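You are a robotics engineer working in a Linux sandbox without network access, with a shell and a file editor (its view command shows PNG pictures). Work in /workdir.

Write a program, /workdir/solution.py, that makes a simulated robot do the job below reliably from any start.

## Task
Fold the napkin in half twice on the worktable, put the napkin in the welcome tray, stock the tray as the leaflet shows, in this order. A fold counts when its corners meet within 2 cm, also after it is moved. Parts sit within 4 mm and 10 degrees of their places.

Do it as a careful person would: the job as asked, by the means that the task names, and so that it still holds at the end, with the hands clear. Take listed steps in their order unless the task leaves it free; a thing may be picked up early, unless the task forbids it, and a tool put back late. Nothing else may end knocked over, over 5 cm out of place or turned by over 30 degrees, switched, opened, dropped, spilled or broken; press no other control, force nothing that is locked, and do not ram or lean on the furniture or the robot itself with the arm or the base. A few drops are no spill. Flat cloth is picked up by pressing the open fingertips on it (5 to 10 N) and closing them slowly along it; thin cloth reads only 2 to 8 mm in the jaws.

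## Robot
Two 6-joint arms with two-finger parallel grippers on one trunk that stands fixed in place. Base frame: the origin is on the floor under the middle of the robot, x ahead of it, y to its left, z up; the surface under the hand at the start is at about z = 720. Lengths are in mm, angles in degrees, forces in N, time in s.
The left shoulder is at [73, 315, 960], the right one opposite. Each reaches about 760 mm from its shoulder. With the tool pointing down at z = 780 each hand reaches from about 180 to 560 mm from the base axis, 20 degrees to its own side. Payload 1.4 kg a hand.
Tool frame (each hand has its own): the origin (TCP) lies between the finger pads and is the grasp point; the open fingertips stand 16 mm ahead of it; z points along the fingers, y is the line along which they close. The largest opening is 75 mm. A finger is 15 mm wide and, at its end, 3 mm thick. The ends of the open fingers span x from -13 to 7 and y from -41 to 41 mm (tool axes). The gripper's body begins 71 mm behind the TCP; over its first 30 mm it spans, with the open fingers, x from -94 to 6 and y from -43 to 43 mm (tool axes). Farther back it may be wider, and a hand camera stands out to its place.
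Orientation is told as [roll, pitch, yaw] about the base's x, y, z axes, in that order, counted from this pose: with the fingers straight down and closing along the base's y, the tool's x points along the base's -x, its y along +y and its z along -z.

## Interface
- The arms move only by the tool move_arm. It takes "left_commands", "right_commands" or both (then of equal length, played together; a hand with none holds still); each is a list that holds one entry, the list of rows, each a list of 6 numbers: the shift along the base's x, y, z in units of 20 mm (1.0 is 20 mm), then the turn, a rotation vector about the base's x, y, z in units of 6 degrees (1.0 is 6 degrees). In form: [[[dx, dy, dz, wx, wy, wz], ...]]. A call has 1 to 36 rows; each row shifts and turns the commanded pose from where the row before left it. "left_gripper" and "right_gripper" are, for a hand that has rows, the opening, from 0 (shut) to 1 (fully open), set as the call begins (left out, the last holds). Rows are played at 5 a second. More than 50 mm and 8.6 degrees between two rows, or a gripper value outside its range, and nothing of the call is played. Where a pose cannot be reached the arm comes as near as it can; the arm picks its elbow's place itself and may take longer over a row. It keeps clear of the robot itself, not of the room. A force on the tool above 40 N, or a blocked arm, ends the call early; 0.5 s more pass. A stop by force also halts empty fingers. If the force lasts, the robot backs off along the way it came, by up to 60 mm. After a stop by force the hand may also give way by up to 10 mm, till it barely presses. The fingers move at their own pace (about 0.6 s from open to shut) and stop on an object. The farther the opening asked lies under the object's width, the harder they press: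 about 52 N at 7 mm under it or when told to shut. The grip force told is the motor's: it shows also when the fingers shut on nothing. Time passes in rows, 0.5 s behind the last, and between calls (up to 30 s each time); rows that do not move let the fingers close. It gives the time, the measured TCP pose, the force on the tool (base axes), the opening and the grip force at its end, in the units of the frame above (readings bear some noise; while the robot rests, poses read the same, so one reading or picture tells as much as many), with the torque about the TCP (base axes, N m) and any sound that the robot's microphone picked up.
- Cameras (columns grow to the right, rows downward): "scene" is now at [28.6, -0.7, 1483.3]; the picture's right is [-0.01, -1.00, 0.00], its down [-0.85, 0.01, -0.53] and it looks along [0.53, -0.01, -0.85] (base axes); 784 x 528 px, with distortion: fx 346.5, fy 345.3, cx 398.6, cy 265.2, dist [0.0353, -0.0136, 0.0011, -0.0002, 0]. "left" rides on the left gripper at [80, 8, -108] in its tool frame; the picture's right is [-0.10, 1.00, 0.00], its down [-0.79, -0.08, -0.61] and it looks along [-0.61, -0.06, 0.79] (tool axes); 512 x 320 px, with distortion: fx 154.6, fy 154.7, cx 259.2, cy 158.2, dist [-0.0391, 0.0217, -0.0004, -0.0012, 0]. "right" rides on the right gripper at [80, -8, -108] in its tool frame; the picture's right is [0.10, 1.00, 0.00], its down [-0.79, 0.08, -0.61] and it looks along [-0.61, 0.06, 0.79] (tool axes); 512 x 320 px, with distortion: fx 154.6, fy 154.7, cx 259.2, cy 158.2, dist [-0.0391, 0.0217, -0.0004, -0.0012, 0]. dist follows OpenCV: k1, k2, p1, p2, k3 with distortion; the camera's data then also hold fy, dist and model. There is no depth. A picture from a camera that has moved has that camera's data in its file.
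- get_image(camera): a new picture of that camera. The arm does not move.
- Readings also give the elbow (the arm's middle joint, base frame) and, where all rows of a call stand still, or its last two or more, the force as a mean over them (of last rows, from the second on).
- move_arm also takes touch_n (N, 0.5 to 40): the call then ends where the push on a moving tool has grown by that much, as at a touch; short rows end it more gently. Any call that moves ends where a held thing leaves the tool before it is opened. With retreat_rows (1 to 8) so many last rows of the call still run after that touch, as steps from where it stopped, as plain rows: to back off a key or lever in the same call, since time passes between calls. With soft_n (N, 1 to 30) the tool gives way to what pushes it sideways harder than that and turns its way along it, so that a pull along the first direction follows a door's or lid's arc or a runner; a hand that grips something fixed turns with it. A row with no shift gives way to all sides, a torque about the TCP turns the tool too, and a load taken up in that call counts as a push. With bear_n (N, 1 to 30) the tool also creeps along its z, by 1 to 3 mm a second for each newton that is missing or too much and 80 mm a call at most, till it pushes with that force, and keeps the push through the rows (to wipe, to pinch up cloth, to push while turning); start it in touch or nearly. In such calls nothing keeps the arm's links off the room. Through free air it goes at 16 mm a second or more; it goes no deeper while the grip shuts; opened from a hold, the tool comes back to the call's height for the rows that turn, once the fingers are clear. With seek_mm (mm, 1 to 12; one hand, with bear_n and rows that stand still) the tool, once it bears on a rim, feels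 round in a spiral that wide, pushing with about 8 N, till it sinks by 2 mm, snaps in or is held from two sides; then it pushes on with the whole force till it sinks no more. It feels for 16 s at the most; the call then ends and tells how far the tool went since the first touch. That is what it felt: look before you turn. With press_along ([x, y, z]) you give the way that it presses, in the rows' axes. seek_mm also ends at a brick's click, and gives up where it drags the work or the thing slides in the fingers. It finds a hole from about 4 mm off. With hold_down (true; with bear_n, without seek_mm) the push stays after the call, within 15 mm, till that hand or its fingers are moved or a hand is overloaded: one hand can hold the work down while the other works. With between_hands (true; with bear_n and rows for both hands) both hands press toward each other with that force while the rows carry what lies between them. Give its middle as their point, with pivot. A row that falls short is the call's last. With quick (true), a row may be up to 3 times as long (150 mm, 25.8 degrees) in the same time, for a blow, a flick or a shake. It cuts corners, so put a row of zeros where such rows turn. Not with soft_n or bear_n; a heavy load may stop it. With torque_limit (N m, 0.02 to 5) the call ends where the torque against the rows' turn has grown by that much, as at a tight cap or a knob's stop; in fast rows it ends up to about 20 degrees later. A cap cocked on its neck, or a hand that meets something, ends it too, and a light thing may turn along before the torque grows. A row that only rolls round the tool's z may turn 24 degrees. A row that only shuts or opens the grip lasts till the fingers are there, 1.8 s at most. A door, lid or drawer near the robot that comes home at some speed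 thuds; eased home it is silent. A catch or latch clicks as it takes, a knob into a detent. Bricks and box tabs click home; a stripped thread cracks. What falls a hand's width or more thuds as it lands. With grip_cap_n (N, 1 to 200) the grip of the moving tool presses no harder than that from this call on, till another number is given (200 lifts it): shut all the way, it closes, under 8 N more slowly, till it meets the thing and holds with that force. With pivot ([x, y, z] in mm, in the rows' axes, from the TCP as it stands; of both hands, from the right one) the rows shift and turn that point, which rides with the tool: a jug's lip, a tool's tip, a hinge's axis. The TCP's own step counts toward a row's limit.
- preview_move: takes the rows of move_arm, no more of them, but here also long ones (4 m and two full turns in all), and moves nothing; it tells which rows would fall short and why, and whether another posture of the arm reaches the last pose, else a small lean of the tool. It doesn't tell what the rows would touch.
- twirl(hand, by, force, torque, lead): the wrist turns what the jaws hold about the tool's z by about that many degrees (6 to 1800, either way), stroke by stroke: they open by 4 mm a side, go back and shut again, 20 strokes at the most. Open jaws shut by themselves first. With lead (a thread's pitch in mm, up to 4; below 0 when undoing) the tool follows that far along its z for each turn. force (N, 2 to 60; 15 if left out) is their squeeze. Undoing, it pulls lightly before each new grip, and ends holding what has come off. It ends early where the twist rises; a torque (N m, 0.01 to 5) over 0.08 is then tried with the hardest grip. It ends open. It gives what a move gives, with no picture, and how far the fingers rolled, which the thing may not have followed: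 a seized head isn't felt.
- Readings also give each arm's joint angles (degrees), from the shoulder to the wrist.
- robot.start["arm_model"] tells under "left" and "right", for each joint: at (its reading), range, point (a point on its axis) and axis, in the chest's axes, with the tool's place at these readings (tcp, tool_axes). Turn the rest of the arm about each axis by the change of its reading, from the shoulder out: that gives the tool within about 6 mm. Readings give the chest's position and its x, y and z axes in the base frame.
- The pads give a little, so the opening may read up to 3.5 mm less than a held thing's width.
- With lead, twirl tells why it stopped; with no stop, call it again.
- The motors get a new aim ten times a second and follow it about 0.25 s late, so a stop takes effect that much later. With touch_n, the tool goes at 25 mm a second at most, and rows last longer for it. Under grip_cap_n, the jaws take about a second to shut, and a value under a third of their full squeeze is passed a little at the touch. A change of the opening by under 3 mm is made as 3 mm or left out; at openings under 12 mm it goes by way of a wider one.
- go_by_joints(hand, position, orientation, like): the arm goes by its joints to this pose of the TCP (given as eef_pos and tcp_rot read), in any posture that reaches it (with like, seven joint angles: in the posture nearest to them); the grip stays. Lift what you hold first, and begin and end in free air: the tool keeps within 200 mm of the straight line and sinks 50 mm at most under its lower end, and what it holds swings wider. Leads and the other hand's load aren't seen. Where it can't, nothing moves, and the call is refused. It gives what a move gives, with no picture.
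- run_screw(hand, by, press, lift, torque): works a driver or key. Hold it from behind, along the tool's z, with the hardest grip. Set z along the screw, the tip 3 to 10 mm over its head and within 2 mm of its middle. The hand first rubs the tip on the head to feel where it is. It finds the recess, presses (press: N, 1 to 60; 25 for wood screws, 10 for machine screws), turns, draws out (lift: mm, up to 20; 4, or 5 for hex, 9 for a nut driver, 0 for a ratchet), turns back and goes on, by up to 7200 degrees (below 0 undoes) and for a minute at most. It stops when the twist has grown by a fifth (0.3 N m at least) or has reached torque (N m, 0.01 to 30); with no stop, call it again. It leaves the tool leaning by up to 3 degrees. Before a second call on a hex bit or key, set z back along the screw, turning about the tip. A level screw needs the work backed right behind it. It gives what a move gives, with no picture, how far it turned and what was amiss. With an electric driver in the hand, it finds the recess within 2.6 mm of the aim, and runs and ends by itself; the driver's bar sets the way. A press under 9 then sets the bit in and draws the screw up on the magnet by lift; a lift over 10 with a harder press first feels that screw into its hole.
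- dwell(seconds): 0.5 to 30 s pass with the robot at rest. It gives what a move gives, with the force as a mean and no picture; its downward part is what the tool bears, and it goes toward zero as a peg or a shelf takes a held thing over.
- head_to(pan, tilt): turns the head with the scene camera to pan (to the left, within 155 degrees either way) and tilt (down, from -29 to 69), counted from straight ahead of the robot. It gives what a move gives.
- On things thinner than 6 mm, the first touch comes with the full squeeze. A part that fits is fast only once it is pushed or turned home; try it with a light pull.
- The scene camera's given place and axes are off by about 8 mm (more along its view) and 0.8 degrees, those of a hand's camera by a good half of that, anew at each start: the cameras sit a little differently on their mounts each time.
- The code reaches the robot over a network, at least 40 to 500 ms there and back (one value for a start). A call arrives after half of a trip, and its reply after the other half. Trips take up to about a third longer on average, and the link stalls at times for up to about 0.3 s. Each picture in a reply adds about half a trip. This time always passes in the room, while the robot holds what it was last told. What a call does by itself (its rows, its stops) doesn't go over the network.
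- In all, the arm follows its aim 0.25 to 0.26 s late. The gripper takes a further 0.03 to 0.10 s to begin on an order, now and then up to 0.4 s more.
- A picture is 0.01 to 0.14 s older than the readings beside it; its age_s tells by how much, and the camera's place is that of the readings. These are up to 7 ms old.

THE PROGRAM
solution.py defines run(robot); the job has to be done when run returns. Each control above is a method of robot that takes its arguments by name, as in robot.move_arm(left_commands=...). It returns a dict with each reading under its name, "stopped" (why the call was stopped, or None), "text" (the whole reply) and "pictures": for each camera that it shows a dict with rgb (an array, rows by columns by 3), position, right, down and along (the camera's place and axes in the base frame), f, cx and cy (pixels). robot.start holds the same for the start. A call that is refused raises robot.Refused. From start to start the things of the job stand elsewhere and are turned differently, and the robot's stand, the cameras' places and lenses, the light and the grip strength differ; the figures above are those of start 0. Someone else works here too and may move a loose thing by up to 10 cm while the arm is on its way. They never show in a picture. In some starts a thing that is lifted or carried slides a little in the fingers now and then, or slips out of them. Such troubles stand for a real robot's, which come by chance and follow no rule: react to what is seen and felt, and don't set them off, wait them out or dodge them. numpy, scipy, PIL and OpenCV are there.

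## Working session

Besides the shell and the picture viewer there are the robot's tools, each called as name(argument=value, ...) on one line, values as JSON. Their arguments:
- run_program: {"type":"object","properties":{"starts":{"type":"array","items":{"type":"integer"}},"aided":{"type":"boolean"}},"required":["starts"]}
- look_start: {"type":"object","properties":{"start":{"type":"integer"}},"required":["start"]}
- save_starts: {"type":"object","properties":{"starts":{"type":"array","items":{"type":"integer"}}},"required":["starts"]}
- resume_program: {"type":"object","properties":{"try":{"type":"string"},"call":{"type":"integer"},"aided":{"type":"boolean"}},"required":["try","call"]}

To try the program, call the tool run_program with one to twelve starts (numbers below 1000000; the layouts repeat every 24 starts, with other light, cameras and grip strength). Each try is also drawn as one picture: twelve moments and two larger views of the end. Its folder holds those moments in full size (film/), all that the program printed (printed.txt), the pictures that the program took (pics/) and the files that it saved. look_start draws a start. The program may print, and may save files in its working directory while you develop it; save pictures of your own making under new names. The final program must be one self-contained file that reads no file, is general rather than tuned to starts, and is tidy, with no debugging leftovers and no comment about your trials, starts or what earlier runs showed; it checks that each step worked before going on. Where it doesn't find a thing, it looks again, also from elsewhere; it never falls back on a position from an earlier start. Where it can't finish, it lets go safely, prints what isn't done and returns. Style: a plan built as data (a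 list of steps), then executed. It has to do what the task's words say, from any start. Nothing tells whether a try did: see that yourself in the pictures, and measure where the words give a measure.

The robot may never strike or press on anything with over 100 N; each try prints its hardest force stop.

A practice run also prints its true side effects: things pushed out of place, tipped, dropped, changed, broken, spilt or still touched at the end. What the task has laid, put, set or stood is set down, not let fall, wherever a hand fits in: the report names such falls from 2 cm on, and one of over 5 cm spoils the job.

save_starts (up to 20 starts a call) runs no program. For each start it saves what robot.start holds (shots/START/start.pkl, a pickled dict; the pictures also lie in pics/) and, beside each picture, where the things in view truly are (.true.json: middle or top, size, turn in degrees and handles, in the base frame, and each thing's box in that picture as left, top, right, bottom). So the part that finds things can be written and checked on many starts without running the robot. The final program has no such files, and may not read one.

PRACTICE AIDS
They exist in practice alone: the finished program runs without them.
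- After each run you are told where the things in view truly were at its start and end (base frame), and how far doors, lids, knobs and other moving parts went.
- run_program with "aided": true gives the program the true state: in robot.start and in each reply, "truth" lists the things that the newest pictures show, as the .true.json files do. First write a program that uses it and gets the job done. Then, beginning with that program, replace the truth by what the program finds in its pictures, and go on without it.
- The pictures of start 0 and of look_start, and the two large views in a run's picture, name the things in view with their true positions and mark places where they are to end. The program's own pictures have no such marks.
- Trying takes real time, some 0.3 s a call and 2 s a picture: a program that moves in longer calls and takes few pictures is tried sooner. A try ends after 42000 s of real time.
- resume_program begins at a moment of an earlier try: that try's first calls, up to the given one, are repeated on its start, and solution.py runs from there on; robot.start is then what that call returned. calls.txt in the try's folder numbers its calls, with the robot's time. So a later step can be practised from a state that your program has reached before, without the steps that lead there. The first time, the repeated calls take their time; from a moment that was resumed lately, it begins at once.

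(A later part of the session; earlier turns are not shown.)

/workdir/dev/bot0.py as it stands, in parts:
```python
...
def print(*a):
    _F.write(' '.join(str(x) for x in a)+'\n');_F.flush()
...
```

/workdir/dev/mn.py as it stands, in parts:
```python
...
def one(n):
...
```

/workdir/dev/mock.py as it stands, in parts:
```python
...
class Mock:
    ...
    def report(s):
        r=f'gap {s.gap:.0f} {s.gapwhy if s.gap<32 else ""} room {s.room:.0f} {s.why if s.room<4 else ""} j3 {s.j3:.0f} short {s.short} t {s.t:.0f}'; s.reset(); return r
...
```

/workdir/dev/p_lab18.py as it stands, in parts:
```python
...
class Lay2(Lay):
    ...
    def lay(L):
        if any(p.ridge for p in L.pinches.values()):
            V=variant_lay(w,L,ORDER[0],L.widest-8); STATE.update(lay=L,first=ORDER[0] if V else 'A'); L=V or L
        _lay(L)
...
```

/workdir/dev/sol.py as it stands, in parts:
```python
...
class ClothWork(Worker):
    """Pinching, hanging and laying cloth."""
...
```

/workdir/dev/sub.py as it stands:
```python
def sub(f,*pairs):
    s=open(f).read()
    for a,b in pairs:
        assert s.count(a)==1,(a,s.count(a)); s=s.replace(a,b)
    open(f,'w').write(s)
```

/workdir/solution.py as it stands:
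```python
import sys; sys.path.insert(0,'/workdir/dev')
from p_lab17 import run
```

```bash
cd /workdir/dev; sed -n '/^class Body/,$p' src/c_arms.py | head -150
```

```text
class Body:
    """The robot: moves in true poses, and pictures with their true cameras."""

    def __init__(self, robot):
        self.robot = robot
        self.left, self.right = Arm('left', robot.start), Arm('right', robot.start)
        self.arms = (self.left, self.right)

    def call(self, control, **arguments):
        try:
            reply = getattr(self.robot, control)(**arguments)
        except self.robot.Refused as refusal:
            raise Trouble(f'{control} was refused: {refusal}')
        if 'left_eef_pos' in reply:
            for arm in self.arms:
                arm.update(reply)
        return reply

    def picture(self, camera):
        return View(self.call('get_image', camera=camera)['pictures'][camera])

    def play(self, tracks, pace=35.0, rest=1, grips=None, push=None, bear=None, pressing=False, loaded=False, **options):
        """Plays joint tracks together, at about `pace` mm a row. Returns why they ended early, if they did.

        The forces in `push` are built up in the rows of `rest`. With `pressing` a push that the hands already exert is kept.
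        `loaded` hands may be held back by what they touch.
        """
        efforts = {arm: arm.effort(track, pace) for arm, track in tracks.items()}
        n = int(np.ceil(1.2 * max(e[-1] for e in efforts.values())))
        t = np.linspace(0, 1, n + 1)
        t = np.r_[t - 0.1 * np.sin(2 * np.pi * t) * min(1, 6 / n), np.ones(rest)]
        paths = {arm: resampled(track, efforts[arm], t * efforts[arm][-1]) for arm, track in tracks.items()}
        commands = {arm: arm.commands(path, pressing, bear) for arm, path in paths.items()}
        if push is not None:
            for arm, c in commands.items():
                c[-rest:] += np.linspace(0, 1, rest + 1)[1:, None] * arm.strain(tracks[arm][-1], push[arm])
        while True:
            rows = {arm: rows_between([arm.chain.pose(q) for q in c]) for arm, c in commands.items()}
            too_long = np.flatnonzero(np.any([(np.linalg.norm(r[:, :3], axis=1) > 2.4) | (np.linalg.norm(r[:, 3:], axis=1) > 1.4)
                                              for r in rows.values()], axis=0))
            if not len(too_long):
                break
            commands = {arm: np.insert(c, too_long + 1, (c[too_long] + c[too_long + 1]) / 2, axis=0) for arm, c in commands.items()}
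        count = len(next(iter(rows.values())))
        for part in np.array_split(np.arange(count), (count + 35) // 36):
            arguments = {arm.name + '_commands': [r[part].tolist()] for arm, r in rows.items()}
            arguments.update({arm.name + '_gripper': float(np.clip(g / FULL_OPENING, 0, 1)) for arm, g in (grips or {}).items() if arm in tracks})
            reply = self.call('move_arm', **arguments, **options)
            if reply['stopped'] or 'out of reach' in reply['text']:
                for arm in tracks:
                    arm.lag = np.zeros(6)
                return reply['stopped'] or SHORT
        for arm in tracks:
            arm.lag = commands[arm][-1] - arm.q
            if not pressing and not loaded and bear is None:
                steps = np.diff(paths[arm][max(n - 4, 0):n + 1], axis=0)
                last = steps.sum(0)
                sure = (np.abs(last) > np.radians(1.0)) & (np.abs(steps).sum(0) < 1.01 * np.abs(last))
                give = np.radians(0.3)
                middle, half = np.where(sure, np.sign(last) * SLACK, 0), np.where(sure, give, SLACK + give)
                arm.lag = np.clip(arm.lag, middle - half, middle + half)
        return None

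    def follow(self, tracks, **options):
        """Plays joint tracks that have to run to about their end."""
        for _ in range(3):
            why = self.play(tracks, **options)
            if why != SHORT:
                break
            if all(norm(arm.chain.pose(track[-1])[0] - arm.read[0]) < 25 for arm, track in tracks.items()):
                return
            passed = {arm: min(np.abs(track - arm.q).max(1).argmin() + 1, len(track) - 1) for arm, track in tracks.items()}
            tracks = {arm: arm.along_joints(*track[passed[arm]:]) for arm, track in tracks.items()}
        if why:
            raise Trouble(why)

    def move(self, ways, **options):
        """Straight moves through poses, for one arm or both."""
        self.follow({arm: arm.along_line(*poses) for arm, poses in ways.items()}, **options)

    def settle(self, goals, within=1.0, rounds=4, upright=0.5, degrees=1.5):
        """Small moves until the hands are at their goals. `upright` weighs errors in height."""
        stiffness = np.r_[1, 1, upright, [np.degrees(within / degrees)] * 3]
        for _ in range(rounds):
            errors = {arm: np.r_[goal[0] - arm.pose[0], turn_of(goal[1] @ arm.pose[1].T)] * stiffness
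                      for arm, goal in goals.items()}
            commands = {arm: arm.fine_command(goals[arm], stiffness) for arm, e in errors.items()
                        if max(norm(e[:3]), norm(e[3:])) > within}
            arguments = {}
            for arm, command in commands.items():
                path = np.linspace(arm.q + arm.lag, command, 3)
                if np.abs(path[-1] - path[0]).max() > 1e-4:
                    rows = rows_between([arm.chain.pose(q) for q in path[[0, 1, 2, 2]]])
                    arguments[arm.name + '_commands'] = [rows.tolist()]
            if not arguments:
                return
            stopped = self.call('move_arm', **arguments)['stopped']
            for arm, command in commands.items():
                arm.lag = np.zeros(6) if stopped else np.clip(command - arm.q, -2 * SLACK, 2 * SLACK)

    def grip(self, openings, rows=2, **options):
        arguments = {}
        for arm, opening in openings.items():
            arguments[arm.name + '_commands'] = [[[0.0] * 6] * rows]
            arguments[arm.name + '_gripper'] = float(np.clip(opening / FULL_OPENING, 0, 1))
        reply = self.call('move_arm', **arguments, **options)
        for arm in openings if reply['stopped'] else ():
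            arm.lag = np.zeros(6)
        return reply

    def bear_down(self, arm, force, rows, **options):
        """Lets a hand sink till it pushes with a force."""
        reply = self.call('move_arm', **{arm.name + '_commands': [[[0.0] * 6] * rows]}, bear_n=force, press_along=[0, 0, -1], **options)
        arm.lag = np.zeros(6)
        return reply

    def look(self, arm, table, covered):
        """A hand's picture with its true camera. Its match with the map teaches the arm where it is."""
        given = self.picture(arm.name)
        R = given.R @ arm.camera.R.T
        read = given.p - R @ arm.camera.p, R
        if arm.opening > FULL_OPENING - 0.5 and len(arm.backdrops) < 16:
            arm.fit_mount(given.rgb)
        guess = arm.view_from(arm.to_true(read), given)
        settled = len(arm.fixes) > 2
        view, fit, spread = table.locate(guess, covered, not arm.fixes)
        if arm.fixes and fit < 0.6:
            view, fit, spread = max((view, fit, spread), table.locate(guess, covered, True), key=lambda match: match[1])
        close = norm(view.p - guess.p) < (25 if fit > 0.7 else 11) and angle_between(view.R, guess.R) < 3
        self.last_fit = fit, view, guess, spread
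        if fit > 0.62 and (close or not settled or fit > 0.8):
            arm.fixes.append((read, view, spread * (0.3 / (1.1 - fit)) ** -2))
            arm.weights = None
        return arm.view_from(arm.to_true(read), given)
```

```bash
cd /workdir/dev; sed -n '/^@guarded/,$p' p_lab18.py; printf "import sys; sys.path.insert(0,'/workdir/dev')\nfrom p_lab18 import run\n" > ../solution.py; python -c "import p_lab18"
```

```text
@guarded
def run(robot):
    w=Job(robot); other=nap_hooks(w)
    def shot(name,text=True):
        keep(w.glance(w.left),'hstage',stage=name)
        if text: log('RES lay',name,hoffs(w) if name[0]=='h' else offs(nib_of(w.right.pose)))
    def hook(tag,*a):
        other(tag,*a); P=STATE.get('P',{})
        if not any(p.ridge for p in P.values()): return
        if tag=='lifted': shot(tag,False); log('STG',pairs())
        if tag=='hang': shot('hA')
        if tag=='laid':
            last,span=a; shot(STATE['first']); log('RES z',[round(nib_of(x.pose)[2]-720) for x in w.arms],last.rolls[2])
            for name in [n for n in ORDER if n!=STATE['first']]:
                L=variant_lay(w,STATE['lay'],name,span); way=X
                up=L and [L.stop(at_height(last.slope[-1]-k*way,720+z),span) for k,z in((15,70),(60,180))]
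                if not L or not w.can_hold(up,3.0): log('RES lay',name,'no'); continue
                w.carry(up+L.descent(span)[:1],pace=24,rest=3,loaded=True)
                w.carry(L.descent(span)[1:],pace=18,loaded=True); shot(name); last=L; log('RES z',[round(nib_of(x.pose)[2]-720) for x in w.arms],last.rolls[2])
    ORDER=['LMA','ALM','MAL'][startno()%3]; _lay=w.lay
    def lay(L):
        if any(p.ridge for p in L.pinches.values()):
            V=variant_lay(w,L,ORDER[0],L.widest-8); STATE.update(lay=L,first=ORDER[0] if V else 'A'); L=V or L
        _lay(L)
    w.lay=lay
    part_hooks(w,hook)
    def did(f):
        store(w,f"{f.__name__}_{STATE['n']}"); f()
        if f==w.fold_again: shot('off',False)
        w.see_cloth(); STATE['pics'][-1].update(what=f.__name__,o=STATE['o'])
    try:
        for st in PLAN[:2]: st.work(w,*st.arguments)
        while True:
            w.spread(); C=OC(); m=C.mean(0); STATE['o']=[int(((C-m)@[x,y,0]).argmax()) for x,y in((-1,-1),(1,-1),(1,1),(-1,1))]; STATE['pics'][-1].update(what='spread')
            if time.time()-STATE['t0']>LIMIT-170: raise Late
            did(w.fold_once); log('RES strip',w.is_strip(),sorted(gaps())[:2],pairs())
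            if sorted(gaps())[1]<25: break
        STATE['limit']=LIMIT+1200; did(w.swivel)
        did(w.fold_again); log('RES packet',w.is_packet(),offs(w.grips[0])); dump()
        tip,_,corner,_=w.from_tip(w.cloth); peek(w,w.left,corner,'peek'); f=unit(tip-corner)
    except Late: log('LATE')
```

run_program(starts=[1152,1153,1154,1155,1156,1157,1158,1162,1165,1170,1171,1174], aided=true)

```text
start 1152: the program ran to its end; ended at 235 s after 91 calls; force stops 0; side effects: none; picture: runs/129_start1152/film.png
truly, at the start (base frame, mm): napkin middle [457.0, 40.0, 742.0], its own corners [[462.0, 38.0, 720.0], [503.0, -40.0, 725.0], [401.0, 6.0, 721.0], [464.0, 132.0, 721.0]], 20% lying open; worktable top [660.0, -5.0, 720.0], turned -90.0 degrees; welcome tray top [536.0, -276.0, 726.0], turned 166.0 degrees; welcome tray middle [521.0, -337.0, 734.0], turned 166.0 degrees; schnapps flask middle [333.0, 363.0, 790.0], turned -149.0 degrees; cranberry jam jar middle [661.0, 262.0, 740.0], turned -86.0 degrees; apricot jam jar middle [267.0, 301.0, 740.0], turned 87.0 degrees; little honey jar middle [602.0, 360.0, 753.0], turned -122.0 degrees; pewter cup middle [539.0, 404.0, 751.0], turned 52.0 degrees; pewter cup middle [424.0, 365.0, 751.0], turned -92.0 degrees; souvenir cow bell middle [422.0, 285.0, 757.0], turned -92.0 degrees; wooden heart middle [410.0, 481.0, 730.0], turned 179.0 degrees; pantry board middle [463.0, 324.0, 724.0], turned -92.0 degrees
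truly, at the end (base frame, mm): napkin middle [412.0, 55.0, 721.0], its own corners [[546.0, 207.0, 721.0], [566.0, -86.0, 722.0], [273.0, -99.0, 726.0], [256.0, 190.0, 724.0]], 97% lying open; worktable top [660.0, -5.0, 720.0], turned -90.0 degrees; welcome tray top [536.0, -276.0, 726.0], turned 166.0 degrees; welcome tray middle [521.0, -337.0, 734.0], turned 166.0 degrees; schnapps flask middle [333.0, 363.0, 790.0], turned -149.0 degrees; cranberry jam jar middle [661.0, 262.0, 740.0], turned -86.0 degrees; apricot jam jar middle [267.0, 301.0, 740.0], turned 87.0 degrees; little honey jar middle [602.0, 360.0, 753.0], turned -122.0 degrees; pewter cup middle [539.0, 404.0, 751.0], turned 52.0 degrees; pewter cup middle [424.0, 365.0, 751.0], turned -92.0 degrees; souvenir cow bell middle [422.0, 285.0, 757.0], turned -92.0 degrees; wooden heart middle [410.0, 481.0, 730.0], turned 179.0 degrees
EXC y.robot=w.body.last=None; pickle.dump((w.__dict__,OFF),open(name+'.pkl','wb')); w.body.robot=r; log('SAVED',name,'after call',STATE['n'])
                                                   ~~~~~~~~~~~^^^^^^^^^^^^^^^^^^^^^^^^^^^^^^^^^^^^^^^^^
AttributeError: Can't get local object 'run.<locals>.lay'

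start 1153: the program ran to its end; ended at 272 s after 116 calls; force stops 0; side effects: none; picture: runs/129_start1153/film.png
truly, at the start (base frame, mm): napkin middle [457.0, -60.0, 742.0], its own corners [[462.0, -62.0, 720.0], [503.0, -140.0, 725.0], [401.0, -94.0, 721.0], [464.0, 32.0, 721.0]], 20% lying open; worktable top [660.0, -105.0, 720.0], turned -90.0 degrees; welcome tray top [431.0, -384.0, 726.0], turned -90.0 degrees; welcome tray middle [494.0, -384.0, 734.0], turned -90.0 degrees; schnapps flask middle [609.0, 392.0, 740.0], turned 180.0 degrees; cranberry jam jar middle [654.0, 196.0, 740.0], turned 95.0 degrees; apricot jam jar middle [322.0, 159.0, 753.0], turned 1.0 degrees; little honey jar middle [534.0, 312.0, 753.0], turned -153.0 degrees; pewter cup middle [360.0, 285.0, 751.0], turned 122.0 degrees; pewter cup middle [420.0, 270.0, 751.0], turned -90.0 degrees; souvenir cow bell middle [420.0, 190.0, 757.0], turned -90.0 degrees; wooden heart middle [369.0, 155.0, 759.0], turned 92.0 degrees; pantry board middle [460.0, 230.0, 724.0], turned -90.0 degrees
truly, at the end (base frame, mm): napkin middle [406.0, -41.0, 721.0], its own corners [[559.0, 97.0, 721.0], [544.0, -196.0, 721.0], [254.0, -186.0, 725.0], [264.0, 107.0, 724.0]], 97% lying open; worktable top [660.0, -105.0, 720.0], turned -90.0 degrees; welcome tray top [396.0, -377.0, 726.0], turned -90.0 degrees; welcome tray middle [459.0, -377.0, 734.0], turned -90.0 degrees; schnapps flask middle [609.0, 392.0, 740.0], turned 180.0 degrees; cranberry jam jar middle [654.0, 196.0, 740.0], turned 95.0 degrees; apricot jam jar middle [322.0, 159.0, 753.0], turned 1.0 degrees; little honey jar middle [534.0, 312.0, 753.0], turned -153.0 degrees; pewter cup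 middle [360.0, 285.0, 751.0], turned 122.0 degrees; pewter cup middle [420.0, 270.0, 751.0], turned -90.0 degrees; souvenir cow bell middle [420.0, 190.0, 757.0], turned -90.0 degrees; wooden heart middle [369.0, 155.0, 759.0], turned 92.0 degrees
EXC y.robot=w.body.last=None; pickle.dump((w.__dict__,OFF),open(name+'.pkl','wb')); w.body.robot=r; log('SAVED',name,'after call',STATE['n'])
                                                   ~~~~~~~~~~~^^^^^^^^^^^^^^^^^^^^^^^^^^^^^^^^^^^^^^^^^
AttributeError: Can't get local object 'run.<locals>.lay'

start 1154: the program ran to its end; ended at 334 s after 132 calls; force stops 0; side effects: none; picture: runs/129_start1154/film.png
truly, at the start (base frame, mm): napkin middle [507.0, 90.0, 742.0], its own corners [[512.0, 88.0, 720.0], [553.0, 10.0, 725.0], [451.0, 56.0, 721.0], [514.0, 182.0, 721.0]], 20% lying open; worktable top [710.0, 45.0, 720.0], turned -90.0 degrees; welcome tray top [589.0, -256.0, 726.0], turned 158.0 degrees; welcome tray middle [565.0, -314.0, 734.0], turned 158.0 degrees; schnapps flask middle [622.0, 447.0, 790.0], turned -78.0 degrees; cranberry jam jar middle [638.0, 369.0, 753.0], turned -78.0 degrees; apricot jam jar middle [387.0, 305.0, 753.0], turned -1.0 degrees; little honey jar middle [565.0, 354.0, 753.0], turned -78.0 degrees; pewter cup middle [501.0, 464.0, 751.0], turned 85.0 degrees; pewter cup middle [429.0, 436.0, 751.0], turned -13.0 degrees; souvenir cow bell middle [446.0, 292.0, 757.0], turned 97.0 degrees; wooden heart middle [394.0, 359.0, 759.0], turned -172.0 degrees; pantry board middle [522.0, 386.0, 724.0], turned -78.0 degrees
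truly, at the end (base frame, mm): napkin middle [464.0, 89.0, 721.0], its own corners [[618.0, 228.0, 721.0], [605.0, -64.0, 721.0], [314.0, -54.0, 731.0], [327.0, 239.0, 725.0]], 97% lying open; worktable top [710.0, 45.0, 720.0], turned -90.0 degrees; welcome tray top [589.0, -256.0, 726.0], turned 158.0 degrees; welcome tray middle [565.0, -314.0, 734.0], turned 158.0 degrees; schnapps flask middle [622.0, 447.0, 790.0], turned -78.0 degrees; cranberry jam jar middle [638.0, 369.0, 753.0], turned -78.0 degrees; apricot jam jar middle [387.0, 305.0, 753.0], turned -1.0 degrees; little honey jar middle [565.0, 354.0, 753.0], turned -78.0 degrees; pewter cup middle [501.0, 464.0, 751.0], turned 85.0 degrees; pewter cup middle [429.0, 436.0, 751.0], turned -13.0 degrees; souvenir cow bell middle [446.0, 292.0, 757.0], turned 97.0 degrees; wooden heart middle [394.0, 359.0, 759.0], turned -172.0 degrees
EXC y.robot=w.body.last=None; pickle.dump((w.__dict__,OFF),open(name+'.pkl','wb')); w.body.robot=r; log('SAVED',name,'after call',STATE['n'])
                                                   ~~~~~~~~~~~^^^^^^^^^^^^^^^^^^^^^^^^^^^^^^^^^^^^^^^^^
AttributeError: Can't get local object 'run.<locals>.lay'

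start 1155: the program ran to its end; ended at 504 s after 217 calls; force stops 0; side effects: none; picture: runs/129_start1155/film.png
truly, at the start (base frame, mm): napkin middle [457.0, 40.0, 742.0], its own corners [[462.0, 38.0, 720.0], [503.0, -40.0, 725.0], [401.0, 6.0, 721.0], [464.0, 132.0, 721.0]], 20% lying open; worktable top [660.0, -5.0, 720.0], turned -90.0 degrees; welcome tray top [536.0, -342.0, 726.0], turned 124.0 degrees; welcome tray middle [484.0, -378.0, 734.0], turned 124.0 degrees; schnapps flask middle [494.0, 492.0, 740.0], turned -1.0 degrees; cranberry jam jar middle [652.0, 255.0, 740.0], turned 93.0 degrees; apricot jam jar middle [351.0, 200.0, 740.0], turned 1.0 degrees; little honey jar middle [495.0, 290.0, 753.0], turned -90.0 degrees; pewter cup middle [495.0, 370.0, 751.0], turned -90.0 degrees; pewter cup middle [367.0, 412.0, 751.0], turned 123.0 degrees; souvenir cow bell middle [420.0, 290.0, 757.0], turned -90.0 degrees; wooden heart middle [280.0, 363.0, 730.0], turned 129.0 degrees; pantry board middle [460.0, 330.0, 724.0], turned -90.0 degrees
truly, at the end (base frame, mm): napkin middle [415.0, 8.0, 723.0], its own corners [[520.0, 152.0, 721.0], [526.0, -140.0, 721.0], [273.0, -131.0, 721.0], [277.0, 147.0, 722.0]], 85% lying open; worktable top [660.0, -5.0, 720.0], turned -90.0 degrees; welcome tray top [536.0, -342.0, 726.0], turned 124.0 degrees; welcome tray middle [484.0, -378.0, 734.0], turned 124.0 degrees; schnapps flask middle [494.0, 492.0, 740.0], turned -1.0 degrees; cranberry jam jar middle [652.0, 255.0, 740.0], turned 93.0 degrees; apricot jam jar middle [351.0, 200.0, 740.0], turned 1.0 degrees; little honey jar middle [495.0, 290.0, 753.0], turned -90.0 degrees; pewter cup middle [495.0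, 370.0, 751.0], turned -90.0 degrees; pewter cup middle [367.0, 412.0, 751.0], turned 123.0 degrees; souvenir cow bell middle [420.0, 290.0, 757.0], turned -90.0 degrees; wooden heart middle [280.0, 363.0, 730.0], turned 129.0 degrees; pantry board middle [460.0, 330.0, 724.0], turned -90.0 degrees

start 1156: the program ran to its end; ended at 301 s after 130 calls; force stops 0; side effects: none; picture: runs/129_start1156/film.png
truly, at the start (base frame, mm): napkin middle [507.0, -60.0, 742.0], its own corners [[512.0, -62.0, 720.0], [553.0, -140.0, 725.0], [451.0, -94.0, 721.0], [514.0, 32.0, 721.0]], 20% lying open; worktable top [710.0, -105.0, 720.0], turned -90.0 degrees; welcome tray top [546.0, -400.0, 726.0], turned 156.0 degrees; welcome tray middle [520.0, -457.0, 734.0], turned 156.0 degrees; schnapps flask middle [651.0, 252.0, 790.0], turned -50.0 degrees; cranberry jam jar middle [388.0, 215.0, 753.0], turned 89.0 degrees; apricot jam jar middle [316.0, 316.0, 740.0], turned -93.0 degrees; little honey jar middle [545.0, 190.0, 753.0], turned -90.0 degrees; pewter cup middle [560.0, 358.0, 736.0], turned -4.0 degrees; pewter cup middle [647.0, 361.0, 736.0], turned 178.0 degrees; souvenir cow bell middle [470.0, 190.0, 757.0], turned -90.0 degrees; wooden heart middle [434.0, 311.0, 759.0], turned -64.0 degrees; pantry board middle [510.0, 230.0, 724.0], turned -90.0 degrees
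truly, at the end (base frame, mm): napkin middle [459.0, -48.0, 721.0], its own corners [[317.0, 103.0, 723.0], [307.0, -193.0, 721.0], [602.0, -196.0, 721.0], [610.0, 97.0, 724.0]], 98% lying open; worktable top [710.0, -105.0, 720.0], turned -90.0 degrees; welcome tray top [525.0, -378.0, 726.0], turned 158.0 degrees; welcome tray middle [502.0, -436.0, 734.0], turned 158.0 degrees; schnapps flask middle [651.0, 252.0, 790.0], turned -50.0 degrees; cranberry jam jar middle [388.0, 215.0, 753.0], turned 89.0 degrees; apricot jam jar middle [316.0, 316.0, 740.0], turned -93.0 degrees; little honey jar middle [545.0, 190.0, 753.0], turned -90.0 degrees; pewter cup middle [560.0, 358.0, 736.0], turned -4.0 degrees; pewter cup middle [647.0, 361.0, 736.0], turned 178.0 degrees; souvenir cow bell middle [470.0, 190.0, 757.0], turned -90.0 degrees; wooden heart middle [434.0, 311.0, 759.0], turned -64.0 degrees
EXC y.robot=w.body.last=None; pickle.dump((w.__dict__,OFF),open(name+'.pkl','wb')); w.body.robot=r; log('SAVED',name,'after call',STATE['n'])
                                                   ~~~~~~~~~~~^^^^^^^^^^^^^^^^^^^^^^^^^^^^^^^^^^^^^^^^^
AttributeError: Can't get local object 'run.<locals>.lay'

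start 1157: the program ran to its end; ended at 322 s after 139 calls; force stops 0; side effects: none; picture: runs/129_start1157/film.png
truly, at the start (base frame, mm): napkin middle [457.0, 40.0, 742.0], its own corners [[462.0, 38.0, 720.0], [503.0, -40.0, 725.0], [401.0, 6.0, 721.0], [464.0, 132.0, 721.0]], 20% lying open; worktable top [660.0, -5.0, 720.0], turned -90.0 degrees; welcome tray top [485.0, -279.0, 726.0], turned 180.0 degrees; welcome tray middle [485.0, -342.0, 734.0], turned 180.0 degrees; schnapps flask middle [541.0, 495.0, 740.0], turned 1.0 degrees; cranberry jam jar middle [592.0, 264.0, 753.0], turned -176.0 degrees; apricot jam jar middle [258.0, 251.0, 739.0], turned 107.0 degrees; little honey jar middle [644.0, 383.0, 740.0], turned -89.0 degrees; pewter cup middle [487.0, 371.0, 751.0], turned -88.0 degrees; pewter cup middle [398.0, 463.0, 736.0], turned -8.0 degrees; souvenir cow bell middle [415.0, 288.0, 757.0], turned -88.0 degrees; wooden heart middle [311.0, 468.0, 730.0], turned 8.0 degrees; pantry board middle [454.0, 329.0, 724.0], turned -88.0 degrees
truly, at the end (base frame, mm): napkin middle [447.0, 25.0, 721.0], its own corners [[588.0, 177.0, 721.0], [596.0, -119.0, 721.0], [306.0, -126.0, 729.0], [301.0, 170.0, 721.0]], 99% lying open; worktable top [660.0, -5.0, 720.0], turned -90.0 degrees; welcome tray top [485.0, -279.0, 726.0], turned 180.0 degrees; welcome tray middle [485.0, -342.0, 734.0], turned 180.0 degrees; schnapps flask middle [541.0, 495.0, 740.0], turned 1.0 degrees; cranberry jam jar middle [592.0, 264.0, 753.0], turned -176.0 degrees; apricot jam jar middle [258.0, 251.0, 739.0], turned 107.0 degrees; little honey jar middle [644.0, 383.0, 740.0], turned -89.0 degrees; pewter cup middle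 [487.0, 371.0, 751.0], turned -88.0 degrees; pewter cup middle [398.0, 463.0, 736.0], turned -8.0 degrees; souvenir cow bell middle [415.0, 288.0, 757.0], turned -88.0 degrees; wooden heart middle [311.0, 468.0, 730.0], turned 8.0 degrees
EXC y.robot=w.body.last=None; pickle.dump((w.__dict__,OFF),open(name+'.pkl','wb')); w.body.robot=r; log('SAVED',name,'after call',STATE['n'])
                                                   ~~~~~~~~~~~^^^^^^^^^^^^^^^^^^^^^^^^^^^^^^^^^^^^^^^^^
AttributeError: Can't get local object 'run.<locals>.lay'

start 1158: the program ran to its end; ended at 383 s after 164 calls; force stops 0; side effects: none; picture: runs/129_start1158/film.png
truly, at the start (base frame, mm): napkin middle [507.0, 40.0, 742.0], its own corners [[512.0, 38.0, 720.0], [553.0, -40.0, 725.0], [451.0, 6.0, 721.0], [514.0, 132.0, 721.0]], 20% lying open; worktable top [710.0, -5.0, 720.0], turned -90.0 degrees; welcome tray top [526.0, -356.0, 726.0], turned 30.0 degrees; welcome tray middle [494.0, -302.0, 734.0], turned 30.0 degrees; schnapps flask middle [604.0, 418.0, 790.0], turned 39.0 degrees; cranberry jam jar middle [688.0, 304.0, 740.0], turned 89.0 degrees; apricot jam jar middle [392.0, 195.0, 740.0], turned 7.0 degrees; little honey jar middle [530.0, 292.0, 753.0], turned -86.0 degrees; pewter cup middle [525.0, 372.0, 751.0], turned -86.0 degrees; pewter cup middle [357.0, 353.0, 751.0], turned 159.0 degrees; souvenir cow bell middle [441.0, 409.0, 757.0], turned -107.0 degrees; wooden heart middle [313.0, 444.0, 729.0], turned 37.0 degrees; pantry board middle [493.0, 330.0, 724.0], turned -86.0 degrees
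truly, at the end (base frame, mm): napkin middle [465.0, 68.0, 721.0], its own corners [[605.0, 223.0, 721.0], [622.0, -73.0, 721.0], [325.0, -88.0, 721.0], [309.0, 208.0, 721.0]], 100% lying open; worktable top [710.0, -5.0, 720.0], turned -90.0 degrees; welcome tray top [542.0, -380.0, 726.0], turned 32.0 degrees; welcome tray middle [509.0, -326.0, 734.0], turned 32.0 degrees; schnapps flask middle [604.0, 418.0, 790.0], turned 39.0 degrees; cranberry jam jar middle [688.0, 304.0, 740.0], turned 89.0 degrees; apricot jam jar middle [404.0, 499.0, 744.0], turned 121.0 degrees; little honey jar middle [530.0, 292.0, 753.0], turned -87.0 degrees; pewter cup middle [525.0, 372.0, 751.0], turned -87.0 degrees; pewter cup middle [357.0, 354.0, 751.0], turned 159.0 degrees; souvenir cow bell middle [441.0, 409.0, 757.0], turned -107.0 degrees; wooden heart middle [313.0, 444.0, 729.0], turned 37.0 degrees
EXC y.robot=w.body.last=None; pickle.dump((w.__dict__,OFF),open(name+'.pkl','wb')); w.body.robot=r; log('SAVED',name,'after call',STATE['n'])
                                                   ~~~~~~~~~~~^^^^^^^^^^^^^^^^^^^^^^^^^^^^^^^^^^^^^^^^^
AttributeError: Can't get local object 'run.<locals>.lay'

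start 1162: the program ran to its end; ended at 453 s after 201 calls; force stops 0; side effects: none; picture: runs/129_start1162/film.png
truly, at the start (base frame, mm): napkin middle [507.0, -10.0, 742.0], its own corners [[512.0, -12.0, 720.0], [553.0, -90.0, 725.0], [451.0, -44.0, 721.0], [514.0, 82.0, 721.0]], 20% lying open; welcome tray top [593.0, -430.0, 726.0], turned 83.0 degrees; welcome tray middle [530.0, -422.0, 734.0], turned 83.0 degrees; schnapps flask middle [624.0, 436.0, 740.0], turned 179.0 degrees; cranberry jam jar middle [652.0, 237.0, 753.0], turned -150.0 degrees; apricot jam jar middle [380.0, 210.0, 753.0], turned -137.0 degrees; little honey jar middle [545.0, 240.0, 753.0], turned -90.0 degrees; pewter cup middle [712.0, 300.0, 736.0], turned -105.0 degrees; pewter cup middle [471.0, 343.0, 751.0], turned 57.0 degrees; souvenir cow bell middle [314.0, 311.0, 736.0], turned -90.0 degrees; wooden heart middle [353.0, 429.0, 730.0], turned -170.0 degrees; pantry board middle [510.0, 280.0, 724.0], turned -90.0 degrees
truly, at the end (base frame, mm): napkin middle [477.0, 2.0, 721.0], its own corners [[629.0, 141.0, 724.0], [620.0, -149.0, 723.0], [327.0, -142.0, 731.0], [337.0, 152.0, 727.0]], 98% lying open; worktable top [710.0, -55.0, 720.0], turned -90.0 degrees; welcome tray top [593.0, -430.0, 726.0], turned 83.0 degrees; welcome tray middle [530.0, -422.0, 734.0], turned 83.0 degrees; schnapps flask middle [624.0, 436.0, 740.0], turned 179.0 degrees; cranberry jam jar middle [652.0, 237.0, 753.0], turned -150.0 degrees; apricot jam jar middle [380.0, 211.0, 753.0], turned -137.0 degrees; little honey jar middle [545.0, 241.0, 753.0], turned -90.0 degrees; pewter cup middle [712.0, 300.0, 736.0], turned -105.0 degrees; pewter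 cup middle [471.0, 344.0, 751.0], turned 56.0 degrees; souvenir cow bell middle [314.0, 311.0, 736.0], turned -90.0 degrees; wooden heart middle [353.0, 429.0, 730.0], turned -170.0 degrees

start 1165: the program ran to its end; ended at 263 s after 100 calls; force stops 0; side effects: none; picture: runs/129_start1165/film.png
truly, at the start (base frame, mm): napkin middle [454.0, -25.0, 744.0], its own corners [[460.0, -11.0, 721.0], [500.0, -105.0, 721.0], [404.0, -33.0, 721.0], [461.0, 56.0, 721.0]], 20% lying open; worktable top [660.0, -55.0, 720.0], turned -90.0 degrees; welcome tray top [493.0, -224.0, 726.0], turned 180.0 degrees; welcome tray middle [492.0, -287.0, 734.0], turned 180.0 degrees; schnapps flask middle [686.0, 344.0, 740.0], turned 92.0 degrees; cranberry jam jar middle [660.0, 233.0, 740.0], turned -89.0 degrees; apricot jam jar middle [358.0, 226.0, 753.0], turned -20.0 degrees; little honey jar middle [495.0, 243.0, 753.0], turned -88.0 degrees; pewter cup middle [485.0, 360.0, 751.0], turned 12.0 degrees; pewter cup middle [418.0, 320.0, 751.0], turned -88.0 degrees; souvenir cow bell middle [363.0, 360.0, 757.0], turned 123.0 degrees; wooden heart middle [320.0, 304.0, 759.0], turned -89.0 degrees; pantry board middle [459.0, 282.0, 724.0], turned -88.0 degrees
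truly, at the end (base frame, mm): napkin middle [419.0, 16.0, 721.0], its own corners [[565.0, 157.0, 721.0], [560.0, -139.0, 721.0], [273.0, -128.0, 729.0], [274.0, 167.0, 721.0]], 97% lying open; worktable top [660.0, -55.0, 720.0], turned -90.0 degrees; welcome tray top [480.0, -286.0, 726.0], turned -179.0 degrees; welcome tray middle [480.0, -349.0, 734.0], turned -179.0 degrees; schnapps flask middle [686.0, 344.0, 740.0], turned 92.0 degrees; cranberry jam jar middle [660.0, 233.0, 740.0], turned -89.0 degrees; apricot jam jar middle [358.0, 226.0, 753.0], turned -20.0 degrees; little honey jar middle [495.0, 243.0, 753.0], turned -88.0 degrees; pewter cup middle [485.0, 360.0, 751.0], turned 12.0 degrees; pewter cup middle [418.0, 320.0, 751.0], turned -88.0 degrees; souvenir cow bell middle [363.0, 360.0, 757.0], turned 123.0 degrees; wooden heart middle [320.0, 304.0, 759.0], turned -89.0 degrees
EXC y.robot=w.body.last=None; pickle.dump((w.__dict__,OFF),open(name+'.pkl','wb')); w.body.robot=r; log('SAVED',name,'after call',STATE['n'])
                                                   ~~~~~~~~~~~^^^^^^^^^^^^^^^^^^^^^^^^^^^^^^^^^^^^^^^^^
AttributeError: Can't get local object 'run.<locals>.lay'

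start 1170: the program ran to its end; ended at 231 s after 88 calls; force stops 0; side effects: none; picture: runs/129_start1170/film.png
truly, at the start (base frame, mm): napkin middle [457.0, 40.0, 742.0], its own corners [[462.0, 38.0, 720.0], [503.0, -40.0, 725.0], [401.0, 6.0, 721.0], [464.0, 132.0, 721.0]], 20% lying open; worktable top [660.0, -5.0, 720.0], turned -90.0 degrees; welcome tray top [477.0, -402.0, 726.0], turned 14.0 degrees; welcome tray middle [462.0, -341.0, 734.0], turned 14.0 degrees; schnapps flask middle [398.0, 492.0, 740.0], turned 4.0 degrees; cranberry jam jar middle [559.0, 401.0, 753.0], turned 155.0 degrees; apricot jam jar middle [326.0, 255.0, 753.0], turned -78.0 degrees; little honey jar middle [495.0, 294.0, 753.0], turned -88.0 degrees; pewter cup middle [492.0, 374.0, 751.0], turned -88.0 degrees; pewter cup middle [601.0, 328.0, 751.0], turned -132.0 degrees; souvenir cow bell middle [420.0, 291.0, 757.0], turned -88.0 degrees; wooden heart middle [339.0, 343.0, 759.0], turned 8.0 degrees; pantry board middle [458.0, 332.0, 724.0], turned -88.0 degrees
truly, at the end (base frame, mm): napkin middle [416.0, 55.0, 721.0], its own corners [[557.0, 203.0, 721.0], [562.0, -91.0, 721.0], [272.0, -97.0, 725.0], [265.0, 195.0, 721.0]], 96% lying open; worktable top [660.0, -5.0, 720.0], turned -90.0 degrees; welcome tray top [477.0, -402.0, 726.0], turned 14.0 degrees; welcome tray middle [462.0, -341.0, 734.0], turned 14.0 degrees; schnapps flask middle [398.0, 492.0, 740.0], turned 4.0 degrees; cranberry jam jar middle [559.0, 401.0, 753.0], turned 155.0 degrees; apricot jam jar middle [326.0, 255.0, 753.0], turned -78.0 degrees; little honey jar middle [495.0, 294.0, 753.0], turned -88.0 degrees; pewter cup middle [492.0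, 374.0, 751.0], turned -88.0 degrees; pewter cup middle [601.0, 328.0, 751.0], turned -132.0 degrees; souvenir cow bell middle [420.0, 291.0, 757.0], turned -88.0 degrees; wooden heart middle [339.0, 343.0, 759.0], turned 8.0 degrees
EXC y.robot=w.body.last=None; pickle.dump((w.__dict__,OFF),open(name+'.pkl','wb')); w.body.robot=r; log('SAVED',name,'after call',STATE['n'])
                                                   ~~~~~~~~~~~^^^^^^^^^^^^^^^^^^^^^^^^^^^^^^^^^^^^^^^^^
AttributeError: Can't get local object 'run.<locals>.lay'

start 1171: the program ran to its end; ended at 427 s after 172 calls; force stops 0; side effects: none; picture: runs/129_start1171/film.png
truly, at the start (base frame, mm): napkin middle [507.0, -10.0, 742.0], its own corners [[512.0, -12.0, 720.0], [553.0, -90.0, 725.0], [451.0, -44.0, 721.0], [514.0, 82.0, 721.0]], 20% lying open; worktable top [710.0, -55.0, 720.0], turned -90.0 degrees; welcome tray top [550.0, -429.0, 726.0], turned 11.0 degrees; welcome tray middle [537.0, -367.0, 734.0], turned 11.0 degrees; schnapps flask middle [648.0, 323.0, 790.0], turned -95.0 degrees; cranberry jam jar middle [621.0, 251.0, 753.0], turned -89.0 degrees; apricot jam jar middle [401.0, 247.0, 753.0], turned -89.0 degrees; little honey jar middle [546.0, 250.0, 753.0], turned -89.0 degrees; pewter cup middle [551.0, 364.0, 751.0], turned 53.0 degrees; pewter cup middle [470.0, 328.0, 751.0], turned -89.0 degrees; souvenir cow bell middle [396.0, 151.0, 736.0], turned 9.0 degrees; wooden heart middle [329.0, 349.0, 735.0], turned 8.0 degrees; pantry board middle [510.0, 289.0, 724.0], turned -89.0 degrees
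truly, at the end (base frame, mm): napkin middle [497.0, 10.0, 721.0], its own corners [[359.0, -146.0, 726.0], [653.0, -124.0, 721.0], [640.0, 163.0, 721.0], [346.0, 149.0, 721.0]], 98% lying open; worktable top [710.0, -55.0, 720.0], turned -90.0 degrees; welcome tray top [550.0, -429.0, 726.0], turned 11.0 degrees; welcome tray middle [537.0, -367.0, 734.0], turned 11.0 degrees; schnapps flask middle [648.0, 323.0, 790.0], turned -95.0 degrees; cranberry jam jar middle [621.0, 251.0, 753.0], turned -89.0 degrees; apricot jam jar middle [401.0, 247.0, 753.0], turned -89.0 degrees; little honey jar middle [546.0, 250.0, 753.0], turned -89.0 degrees; pewter cup middle [551.0, 364.0, 751.0], turned 53.0 degrees; pewter cup middle [470.0, 328.0, 751.0], turned -89.0 degrees; souvenir cow bell middle [425.0, 472.0, 736.0], turned 1.0 degrees; wooden heart middle [329.0, 349.0, 735.0], turned 8.0 degrees
EXC y.robot=w.body.last=None; pickle.dump((w.__dict__,OFF),open(name+'.pkl','wb')); w.body.robot=r; log('SAVED',name,'after call',STATE['n'])
                                                   ~~~~~~~~~~~^^^^^^^^^^^^^^^^^^^^^^^^^^^^^^^^^^^^^^^^^
AttributeError: Can't get local object 'run.<locals>.lay'

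start 1174: the program ran to its end; ended at 452 s after 182 calls; force stops 0; side effects: none; picture: runs/129_start1174/film.png
truly, at the start (base frame, mm): napkin middle [507.0, -10.0, 742.0], its own corners [[512.0, -12.0, 720.0], [553.0, -90.0, 725.0], [451.0, -44.0, 721.0], [514.0, 82.0, 721.0]], 20% lying open; worktable top [710.0, -55.0, 720.0], turned -90.0 degrees; welcome tray top [488.0, -397.0, 726.0], turned -100.0 degrees; welcome tray middle [550.0, -408.0, 734.0], turned -100.0 degrees; schnapps flask middle [611.0, 434.0, 740.0], turned 1.0 degrees; cranberry jam jar middle [620.0, 240.0, 753.0], turned -90.0 degrees; apricot jam jar middle [388.0, 218.0, 753.0], turned -89.0 degrees; little honey jar middle [313.0, 330.0, 739.0], turned -91.0 degrees; pewter cup middle [545.0, 320.0, 751.0], turned -90.0 degrees; pewter cup middle [473.0, 347.0, 751.0], turned 90.0 degrees; souvenir cow bell middle [470.0, 240.0, 757.0], turned -90.0 degrees; wooden heart middle [412.0, 352.0, 759.0], turned 38.0 degrees; pantry board middle [510.0, 280.0, 724.0], turned -90.0 degrees
truly, at the end (base frame, mm): napkin middle [472.0, 14.0, 721.0], its own corners [[607.0, 163.0, 721.0], [627.0, -128.0, 722.0], [333.0, -137.0, 729.0], [316.0, 155.0, 723.0]], 98% lying open; worktable top [710.0, -55.0, 720.0], turned -90.0 degrees; welcome tray top [463.0, -393.0, 726.0], turned -100.0 degrees; welcome tray middle [525.0, -404.0, 734.0], turned -100.0 degrees; schnapps flask middle [611.0, 434.0, 740.0], turned 1.0 degrees; cranberry jam jar middle [620.0, 240.0, 753.0], turned -90.0 degrees; apricot jam jar middle [388.0, 218.0, 753.0], turned -89.0 degrees; little honey jar middle [313.0, 330.0, 739.0], turned -91.0 degrees; pewter cup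 middle [545.0, 320.0, 751.0], turned -90.0 degrees; pewter cup middle [473.0, 347.0, 751.0], turned 90.0 degrees; souvenir cow bell middle [470.0, 240.0, 757.0], turned -90.0 degrees; wooden heart middle [412.0, 352.0, 759.0], turned 38.0 degrees
EXC y.robot=w.body.last=None; pickle.dump((w.__dict__,OFF),open(name+'.pkl','wb')); w.body.robot=r; log('SAVED',name,'after call',STATE['n'])
                                                   ~~~~~~~~~~~^^^^^^^^^^^^^^^^^^^^^^^^^^^^^^^^^^^^^^^^^
AttributeError: Can't get local object 'run.<locals>.lay'
```

```bash
cd /workdir/dev; python - <<'E'
from sub import sub
sub('p_lab18.py',("; _lay=w.lay\n    def lay(L):","; _lay=ClothWork.lay\n    def lay(w,L):"),("        _lay(L)\n    w.lay=lay","        _lay(w,L)\n    ClothWork.lay=lay"))
E
cat mn.py | cut -c1-260; sed -n '/def guarded/,/^def [a-z]*(/p;/def OC/p;/def gaps/,+1p;/def startno/,+2p;/def dump/,+3p;/def keep/,+3p' hs.py | cut -c1-220
```

```text
"""mock run of the napkin steps on the stored head pictures"""
from mp import *
def rect(end,way,long,wide):
    n=np.cross(Z,way); k=np.array([end-long*way-wide/2*n,end-wide/2*n,end+wide/2*n,end-long*way+wide/2*n,end-long*way-wide/2*n]); k[:,2]=720
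    m=np.r_[0,np.cumsum(np.linalg.norm(np.diff(k,axis=0),axis=1))]; o=resampled(k,m,np.arange(0,m[-1],2))
    s,t=np.meshgrid(np.arange(-long,0,2.),np.arange(-wide/2,wide/2,2.)); s,t=s.ravel(),t.ravel(); P=at_height(end,720)+s[:,None]*way+t[:,None]*n
    return Cloth(o,np.full(len(o),np.exp(4j*np.radians(bearing(way)))),P,np.sin(2*np.pi*(s+long/2)/CHECK)+np.sin(2*np.pi*t/CHECK))
def diamond(end,way): u=heading(bearing(way)+45); return rect(end-80*way+74*u,u,148,148)
def ypl(R): a=Rotation.from_matrix(R@DOWN.T).as_euler('xyz',degrees=True); return np.array([a[2],-a[1],a[0]])
def one(n):
    t0=time.time()
    class J(Job):
        def lay(s,lay):
            m.held=1.5; m.cur=None; super().lay(lay); end=lay.slope[-1]; way=unit(flat(end-lay.slope[-2])); ex=next(iter(lay.pinches.values())).exact; s.note.append(f'lay{len(lay.pinches)}{"e"*ex}@{end[:2]}')
            if not ex: s.cloth=rect(end+8*way,way,285,289) if len(lay.pinches)==2 else rect(end,way,230,200)
            elif s.layers==1: s.cloth=rect(end+5*way,way,143,288)
            else:
                s.cloth=rect(end+20*way,way,148,148); s.note.append(str([p.lean for p in lay.pinches.values()]))
        def swivel(s):
            super().swivel(); c=np.mean([nib_of(a.pose) for a in s.arms],axis=0); d=flat(s.grips[0]-c); s.cloth=rect(at_height(c,720)+72*unit(d),unit(d),143,288); s.note.append(f'swivel {bearing(d):.0f}')
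        def put_in_tray(s):
            m.held=5; P,plan=next(s.drags(s.right),(None,None)); super().put_in_tray(); way=unit(flat(s.grips[0]-s.tray.bed)); s.cloth=diamond(s.tray.bed+80*way,way); p=P[s.right]; s.note.append(f'tray lean {p.lean} way {bearing(way):.0f} askew {wrap(bearing(w
    w,m=made(n,J)
    def hook(tag,*a):
        if tag=='trouble':
            w.note.append('!'+str(a[0]))
            if len(w.note)>14: raise KeyboardInterrupt
        if tag=='did' and not a[1]: w.note.append('NO '+a[0].text)
    sol.HOOK=hook
    try: w.carry_out([replace(st,work=getattr(J,st.work.__name__)) for st in PLAN[1:7]]) 
    except (Trouble,KeyboardInterrupt) as e: w.note.append('FAIL '+str(e))
    except Exception: w.note.append(traceback.format_exc()[-500:])
    return f'{n}: cpu {time.time()-t0:.0f} '+' | '.join(w.note)+' '+m.report()
if __name__=='__main__':
    with Pool(2) as P:
        for r in P.imap(one,[int(a) for a in sys.argv[1:]] or sorted(H)): print(r[:700],flush=True)
def keep(view,tag,**k):
    P=STATE['pics']; P.append(dict(n=STATE['n'],view=view,tag=tag,truth=STATE['truth'],**k))
    if len(P)>6:
        p=P[-6]; p['view']=v=copy.copy(p['view']); v.rgb=None
def dump(): pickle.dump(STATE['pics'],open('pics.pkl','wb'))
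def guarded(f):
def guarded(f):
    def run(robot):
    def run(robot):
        if 'arm_model' not in robot.start:
        if 'arm_model' not in robot.start:
            pass
        try: f(robot)
        except Exception: log(traceback.format_exc()); print('EXC',traceback.format_exc()[-300:])
        finally: dump()
    return run

def setup(robot):
def startno(): return int(os.getcwd().split('start')[-1])

def tsolids():
def OC(): return np.array(truth('napkin')['own_corners'],float)
def gaps():
    oc=OC(); return [round(norm(oc[i]-oc[j])) for i,j in ((0,1),(2,3),(1,2),(3,0),(0,2),(1,3))]
```

```bash
cd /workdir/dev; sed -n '/^def made/,/^def /p' mp.py | cut -c1-240; sed -n '/^def setup/,/^def /p;/^def truth/,+3p;/^def log/,+3p' hs.py | cut -c1-200; sed -n '/^def guarded/,/^def setup/p' hs.py | cut -c1-200
```

```text
def made(n,cls=Job):
    hs.log=lambda *a:None; m=Mock(n); h=H[n]
    class W(cls):
        def look(s,arm): pass
        def glance(s,arm): pass
        def sight(s,arm,part): pass
        def overview(s): return h['view']
        def rack_in(s,arm,view,rack,part,shifts=0): return rack
        def in_pocket(s,*a): return None,True
        def off_border(s,*a): return 0.
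        def see_hold(s,*a): pass
        def draw_tray(s,goal,spin=0.):
            m.held=RIM; so=m.solids; m.solids=lambda:[]; c=s.tray.centre
            try: cls.draw_tray(s,goal,spin)
            except Trouble as e: s.note.append('!'+str(e)); raise
            finally: m.solids=so
            s.note.append(f'shift{(s.tray.centre-c)[:2]} r{max(norm(flat(Tray.seat(s.tray.rack,k)[0])-s.right.chain.base) for k in range(8)):.0f}')
        def make(s,part,planner):
            def pl():
                t=time.time(); mv=planner(); s.note.append(f'{part.kind.name[:5]}{"~"*int(part.lying)}:'+(f'{mv.arm.name[0]}{hs.ypl(mv.pick.pose[1])[1]:.0f}>{"P" if mv.goal.pocket is not None else "S" if mv.goal.pose[1][2,2]>.7 else "L"} c{
                if mv: m.held=mv.hold.width; m.cur=part
                return mv
            return cls.make(s,part,pl)
    w=W(m); w.note=[]; w.wanted=[k for k,_ in STEPS]; w.head=h['view']; w.table=TableMap(h['mid']); w.table.add(w.head,w.table.known); w.find_large_things(w.head); w.table.known&=~w.covered(w.head.p)
    w.observe(); w.observe=w.park; m.w=w; m.cur=None; m.solids=lambda:w.solids(m.cur) if not m.fresh() else []
    m.fresh=lambda:False; return w,m
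def one(n):
def log(*a):
    global _F
    if _F is None: _F=open('log.txt','w')
    _F.write(f"[{STATE['n']} {STATE['t']:.0f}s {time.time()-STATE['t0']:.0f}r] "+' '.join(str(x) for x in a)+'\n');_F.flush()
def truth(name):
    T=[t for t in STATE['truth'] or [] if t['name']==name and 'centre' in t]
    return T[0] if T else None
def ypl(R):
def setup(robot):
    """aided dev start: park, level, map in the true frame"""
    b=Body(robot)
    b.play({a:a.along_joints(a.joints(park(a))) for a in b.arms}); b.call('head_to',pan=0,tilt=58)
    head,mid=level_on_table(b.picture('scene'))
    off=flat(mid-[t for t in STATE['truth'] if t['name']=='worktable'][0]['top'][:2]); log('map off',off)
    head=head.moved(-off); M=TableMap(mid-off[:2])
    t=truth('welcome tray'); d=(M.points-t['centre'])@turn(np.radians(t['yaw'])*Z)
    cov=(abs(d[...,0])<140)&(abs(d[...,1])<200); M.add(head,cov)
    return b,head,M,cov
def park(a): return np.array([150,a.side*555,1000.]),tool(a.side*70,10)
def guarded(f):
    def run(robot):
        if 'arm_model' not in robot.start:
            pass
        try: f(robot)
        except Exception: log(traceback.format_exc()); print('EXC',traceback.format_exc()[-300:])
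        finally: dump()
    return run

def setup(robot):
```

```bash
cd /workdir/dev; cat > ml.py <<'E'
"""dry run of a lab on the mock: ml.py LAB N"""
import mn; from mn import *
import importlib,os,hl,hs
lab=importlib.import_module(sys.argv[1]); n=int(sys.argv[2]); box={}
_made=mn.made
def grab(n,J): box['w'],box['m']=_made(n,J); box['J']=J; box['w'].carry_out=lambda p:None; return box['w'],box['m']
mn.made=grab; mn.one(n); w=box['w']; del w.carry_out
os.makedirs(f'/tmp/ml_start{n}',exist_ok=True); os.chdir(f'/tmp/ml_start{n}')
hs.STATE['truth']=[dict(name='napkin',centre=[400,0,720],own_corners=[[400,0,720],[405,0,720],[405,5,720],[400,5,720]])]
def log(*a): print(*a) if str(a[0])[:3] in('RES','STG','LAT','Tra','TRO') else None
def keep(v,tag,**k): hs.STATE['pics'].append(dict(tag=tag,**k))
def store(w,name): pickle.dumps({k:v for k,v in w.__dict__.items() if k not in('body','observe')})
for M in(lab,hl,hs): M.log,M.keep,M.store=log,keep,store
keep(None,'scene'); lab.Job=lambda r:w; lab.PLAN=[replace(PLAN[0],work=lambda *a:None)]+PLAN[1:]; Arm.own_pixels=lambda s:None
lab.run(box['m']); print(w.note,box['m'].report())
E
for n in 0 1 2; do python ml.py p_lab18 $n 2>&1 | tail -14 | cut -c1-160; done
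```

```text
        ~~~~^^^^^
  File "/workdir/dev/ml.py", line 6, in grab
    def grab(n,J): box['w'],box['m']=_made(n,J); box['J']=J; box['w'].carry_out=lambda p:None; return box['w'],box['m']
                                     ~~~~~^^^^^
  File "/workdir/dev/mp.py", line 33, in made
    w.observe(); w.observe=w.park; m.w=w; m.cur=None; m.solids=lambda:w.solids(m.cur) if not m.fresh() else []
    ~~~~~~~~~^^
  File "/workdir/dev/p_lab18.py", line 9, in observe
    _o(s)
    ~~^^^
  File "/workdir/dev/hl.py", line 49, in obs
    y=truth('welcome tray'); STATE['pics'][-1].update(parts=list(map(replace,s.loose)),cloth=s.cloth,tray=s.tray)
                             ~~~~~~~~~~~~~^^^^
IndexError: list index out of range
        ~~~~^^^^^
  File "/workdir/dev/ml.py", line 6, in grab
    def grab(n,J): box['w'],box['m']=_made(n,J); box['J']=J; box['w'].carry_out=lambda p:None; return box['w'],box['m']
                                     ~~~~~^^^^^
  File "/workdir/dev/mp.py", line 33, in made
    w.observe(); w.observe=w.park; m.w=w; m.cur=None; m.solids=lambda:w.solids(m.cur) if not m.fresh() else []
    ~~~~~~~~~^^
  File "/workdir/dev/p_lab18.py", line 9, in observe
    _o(s)
    ~~^^^
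  File "/workdir/dev/hl.py", line 49, in obs
    y=truth('welcome tray'); STATE['pics'][-1].update(parts=list(map(replace,s.loose)),cloth=s.cloth,tray=s.tray)
                             ~~~~~~~~~~~~~^^^^
IndexError: list index out of range
        ~~~~^^^^^
  File "/workdir/dev/ml.py", line 6, in grab
    def grab(n,J): box['w'],box['m']=_made(n,J); box['J']=J; box['w'].carry_out=lambda p:None; return box['w'],box['m']
                                     ~~~~~^^^^^
  File "/workdir/dev/mp.py", line 33, in made
    w.observe(); w.observe=w.park; m.w=w; m.cur=None; m.solids=lambda:w.solids(m.cur) if not m.fresh() else []
    ~~~~~~~~~^^
  File "/workdir/dev/p_lab18.py", line 9, in observe
    _o(s)
    ~~^^^
  File "/workdir/dev/hl.py", line 49, in obs
    y=truth('welcome tray'); STATE['pics'][-1].update(parts=list(map(replace,s.loose)),cloth=s.cloth,tray=s.tray)
                             ~~~~~~~~~~~~~^^^^
IndexError: list index out of range
```

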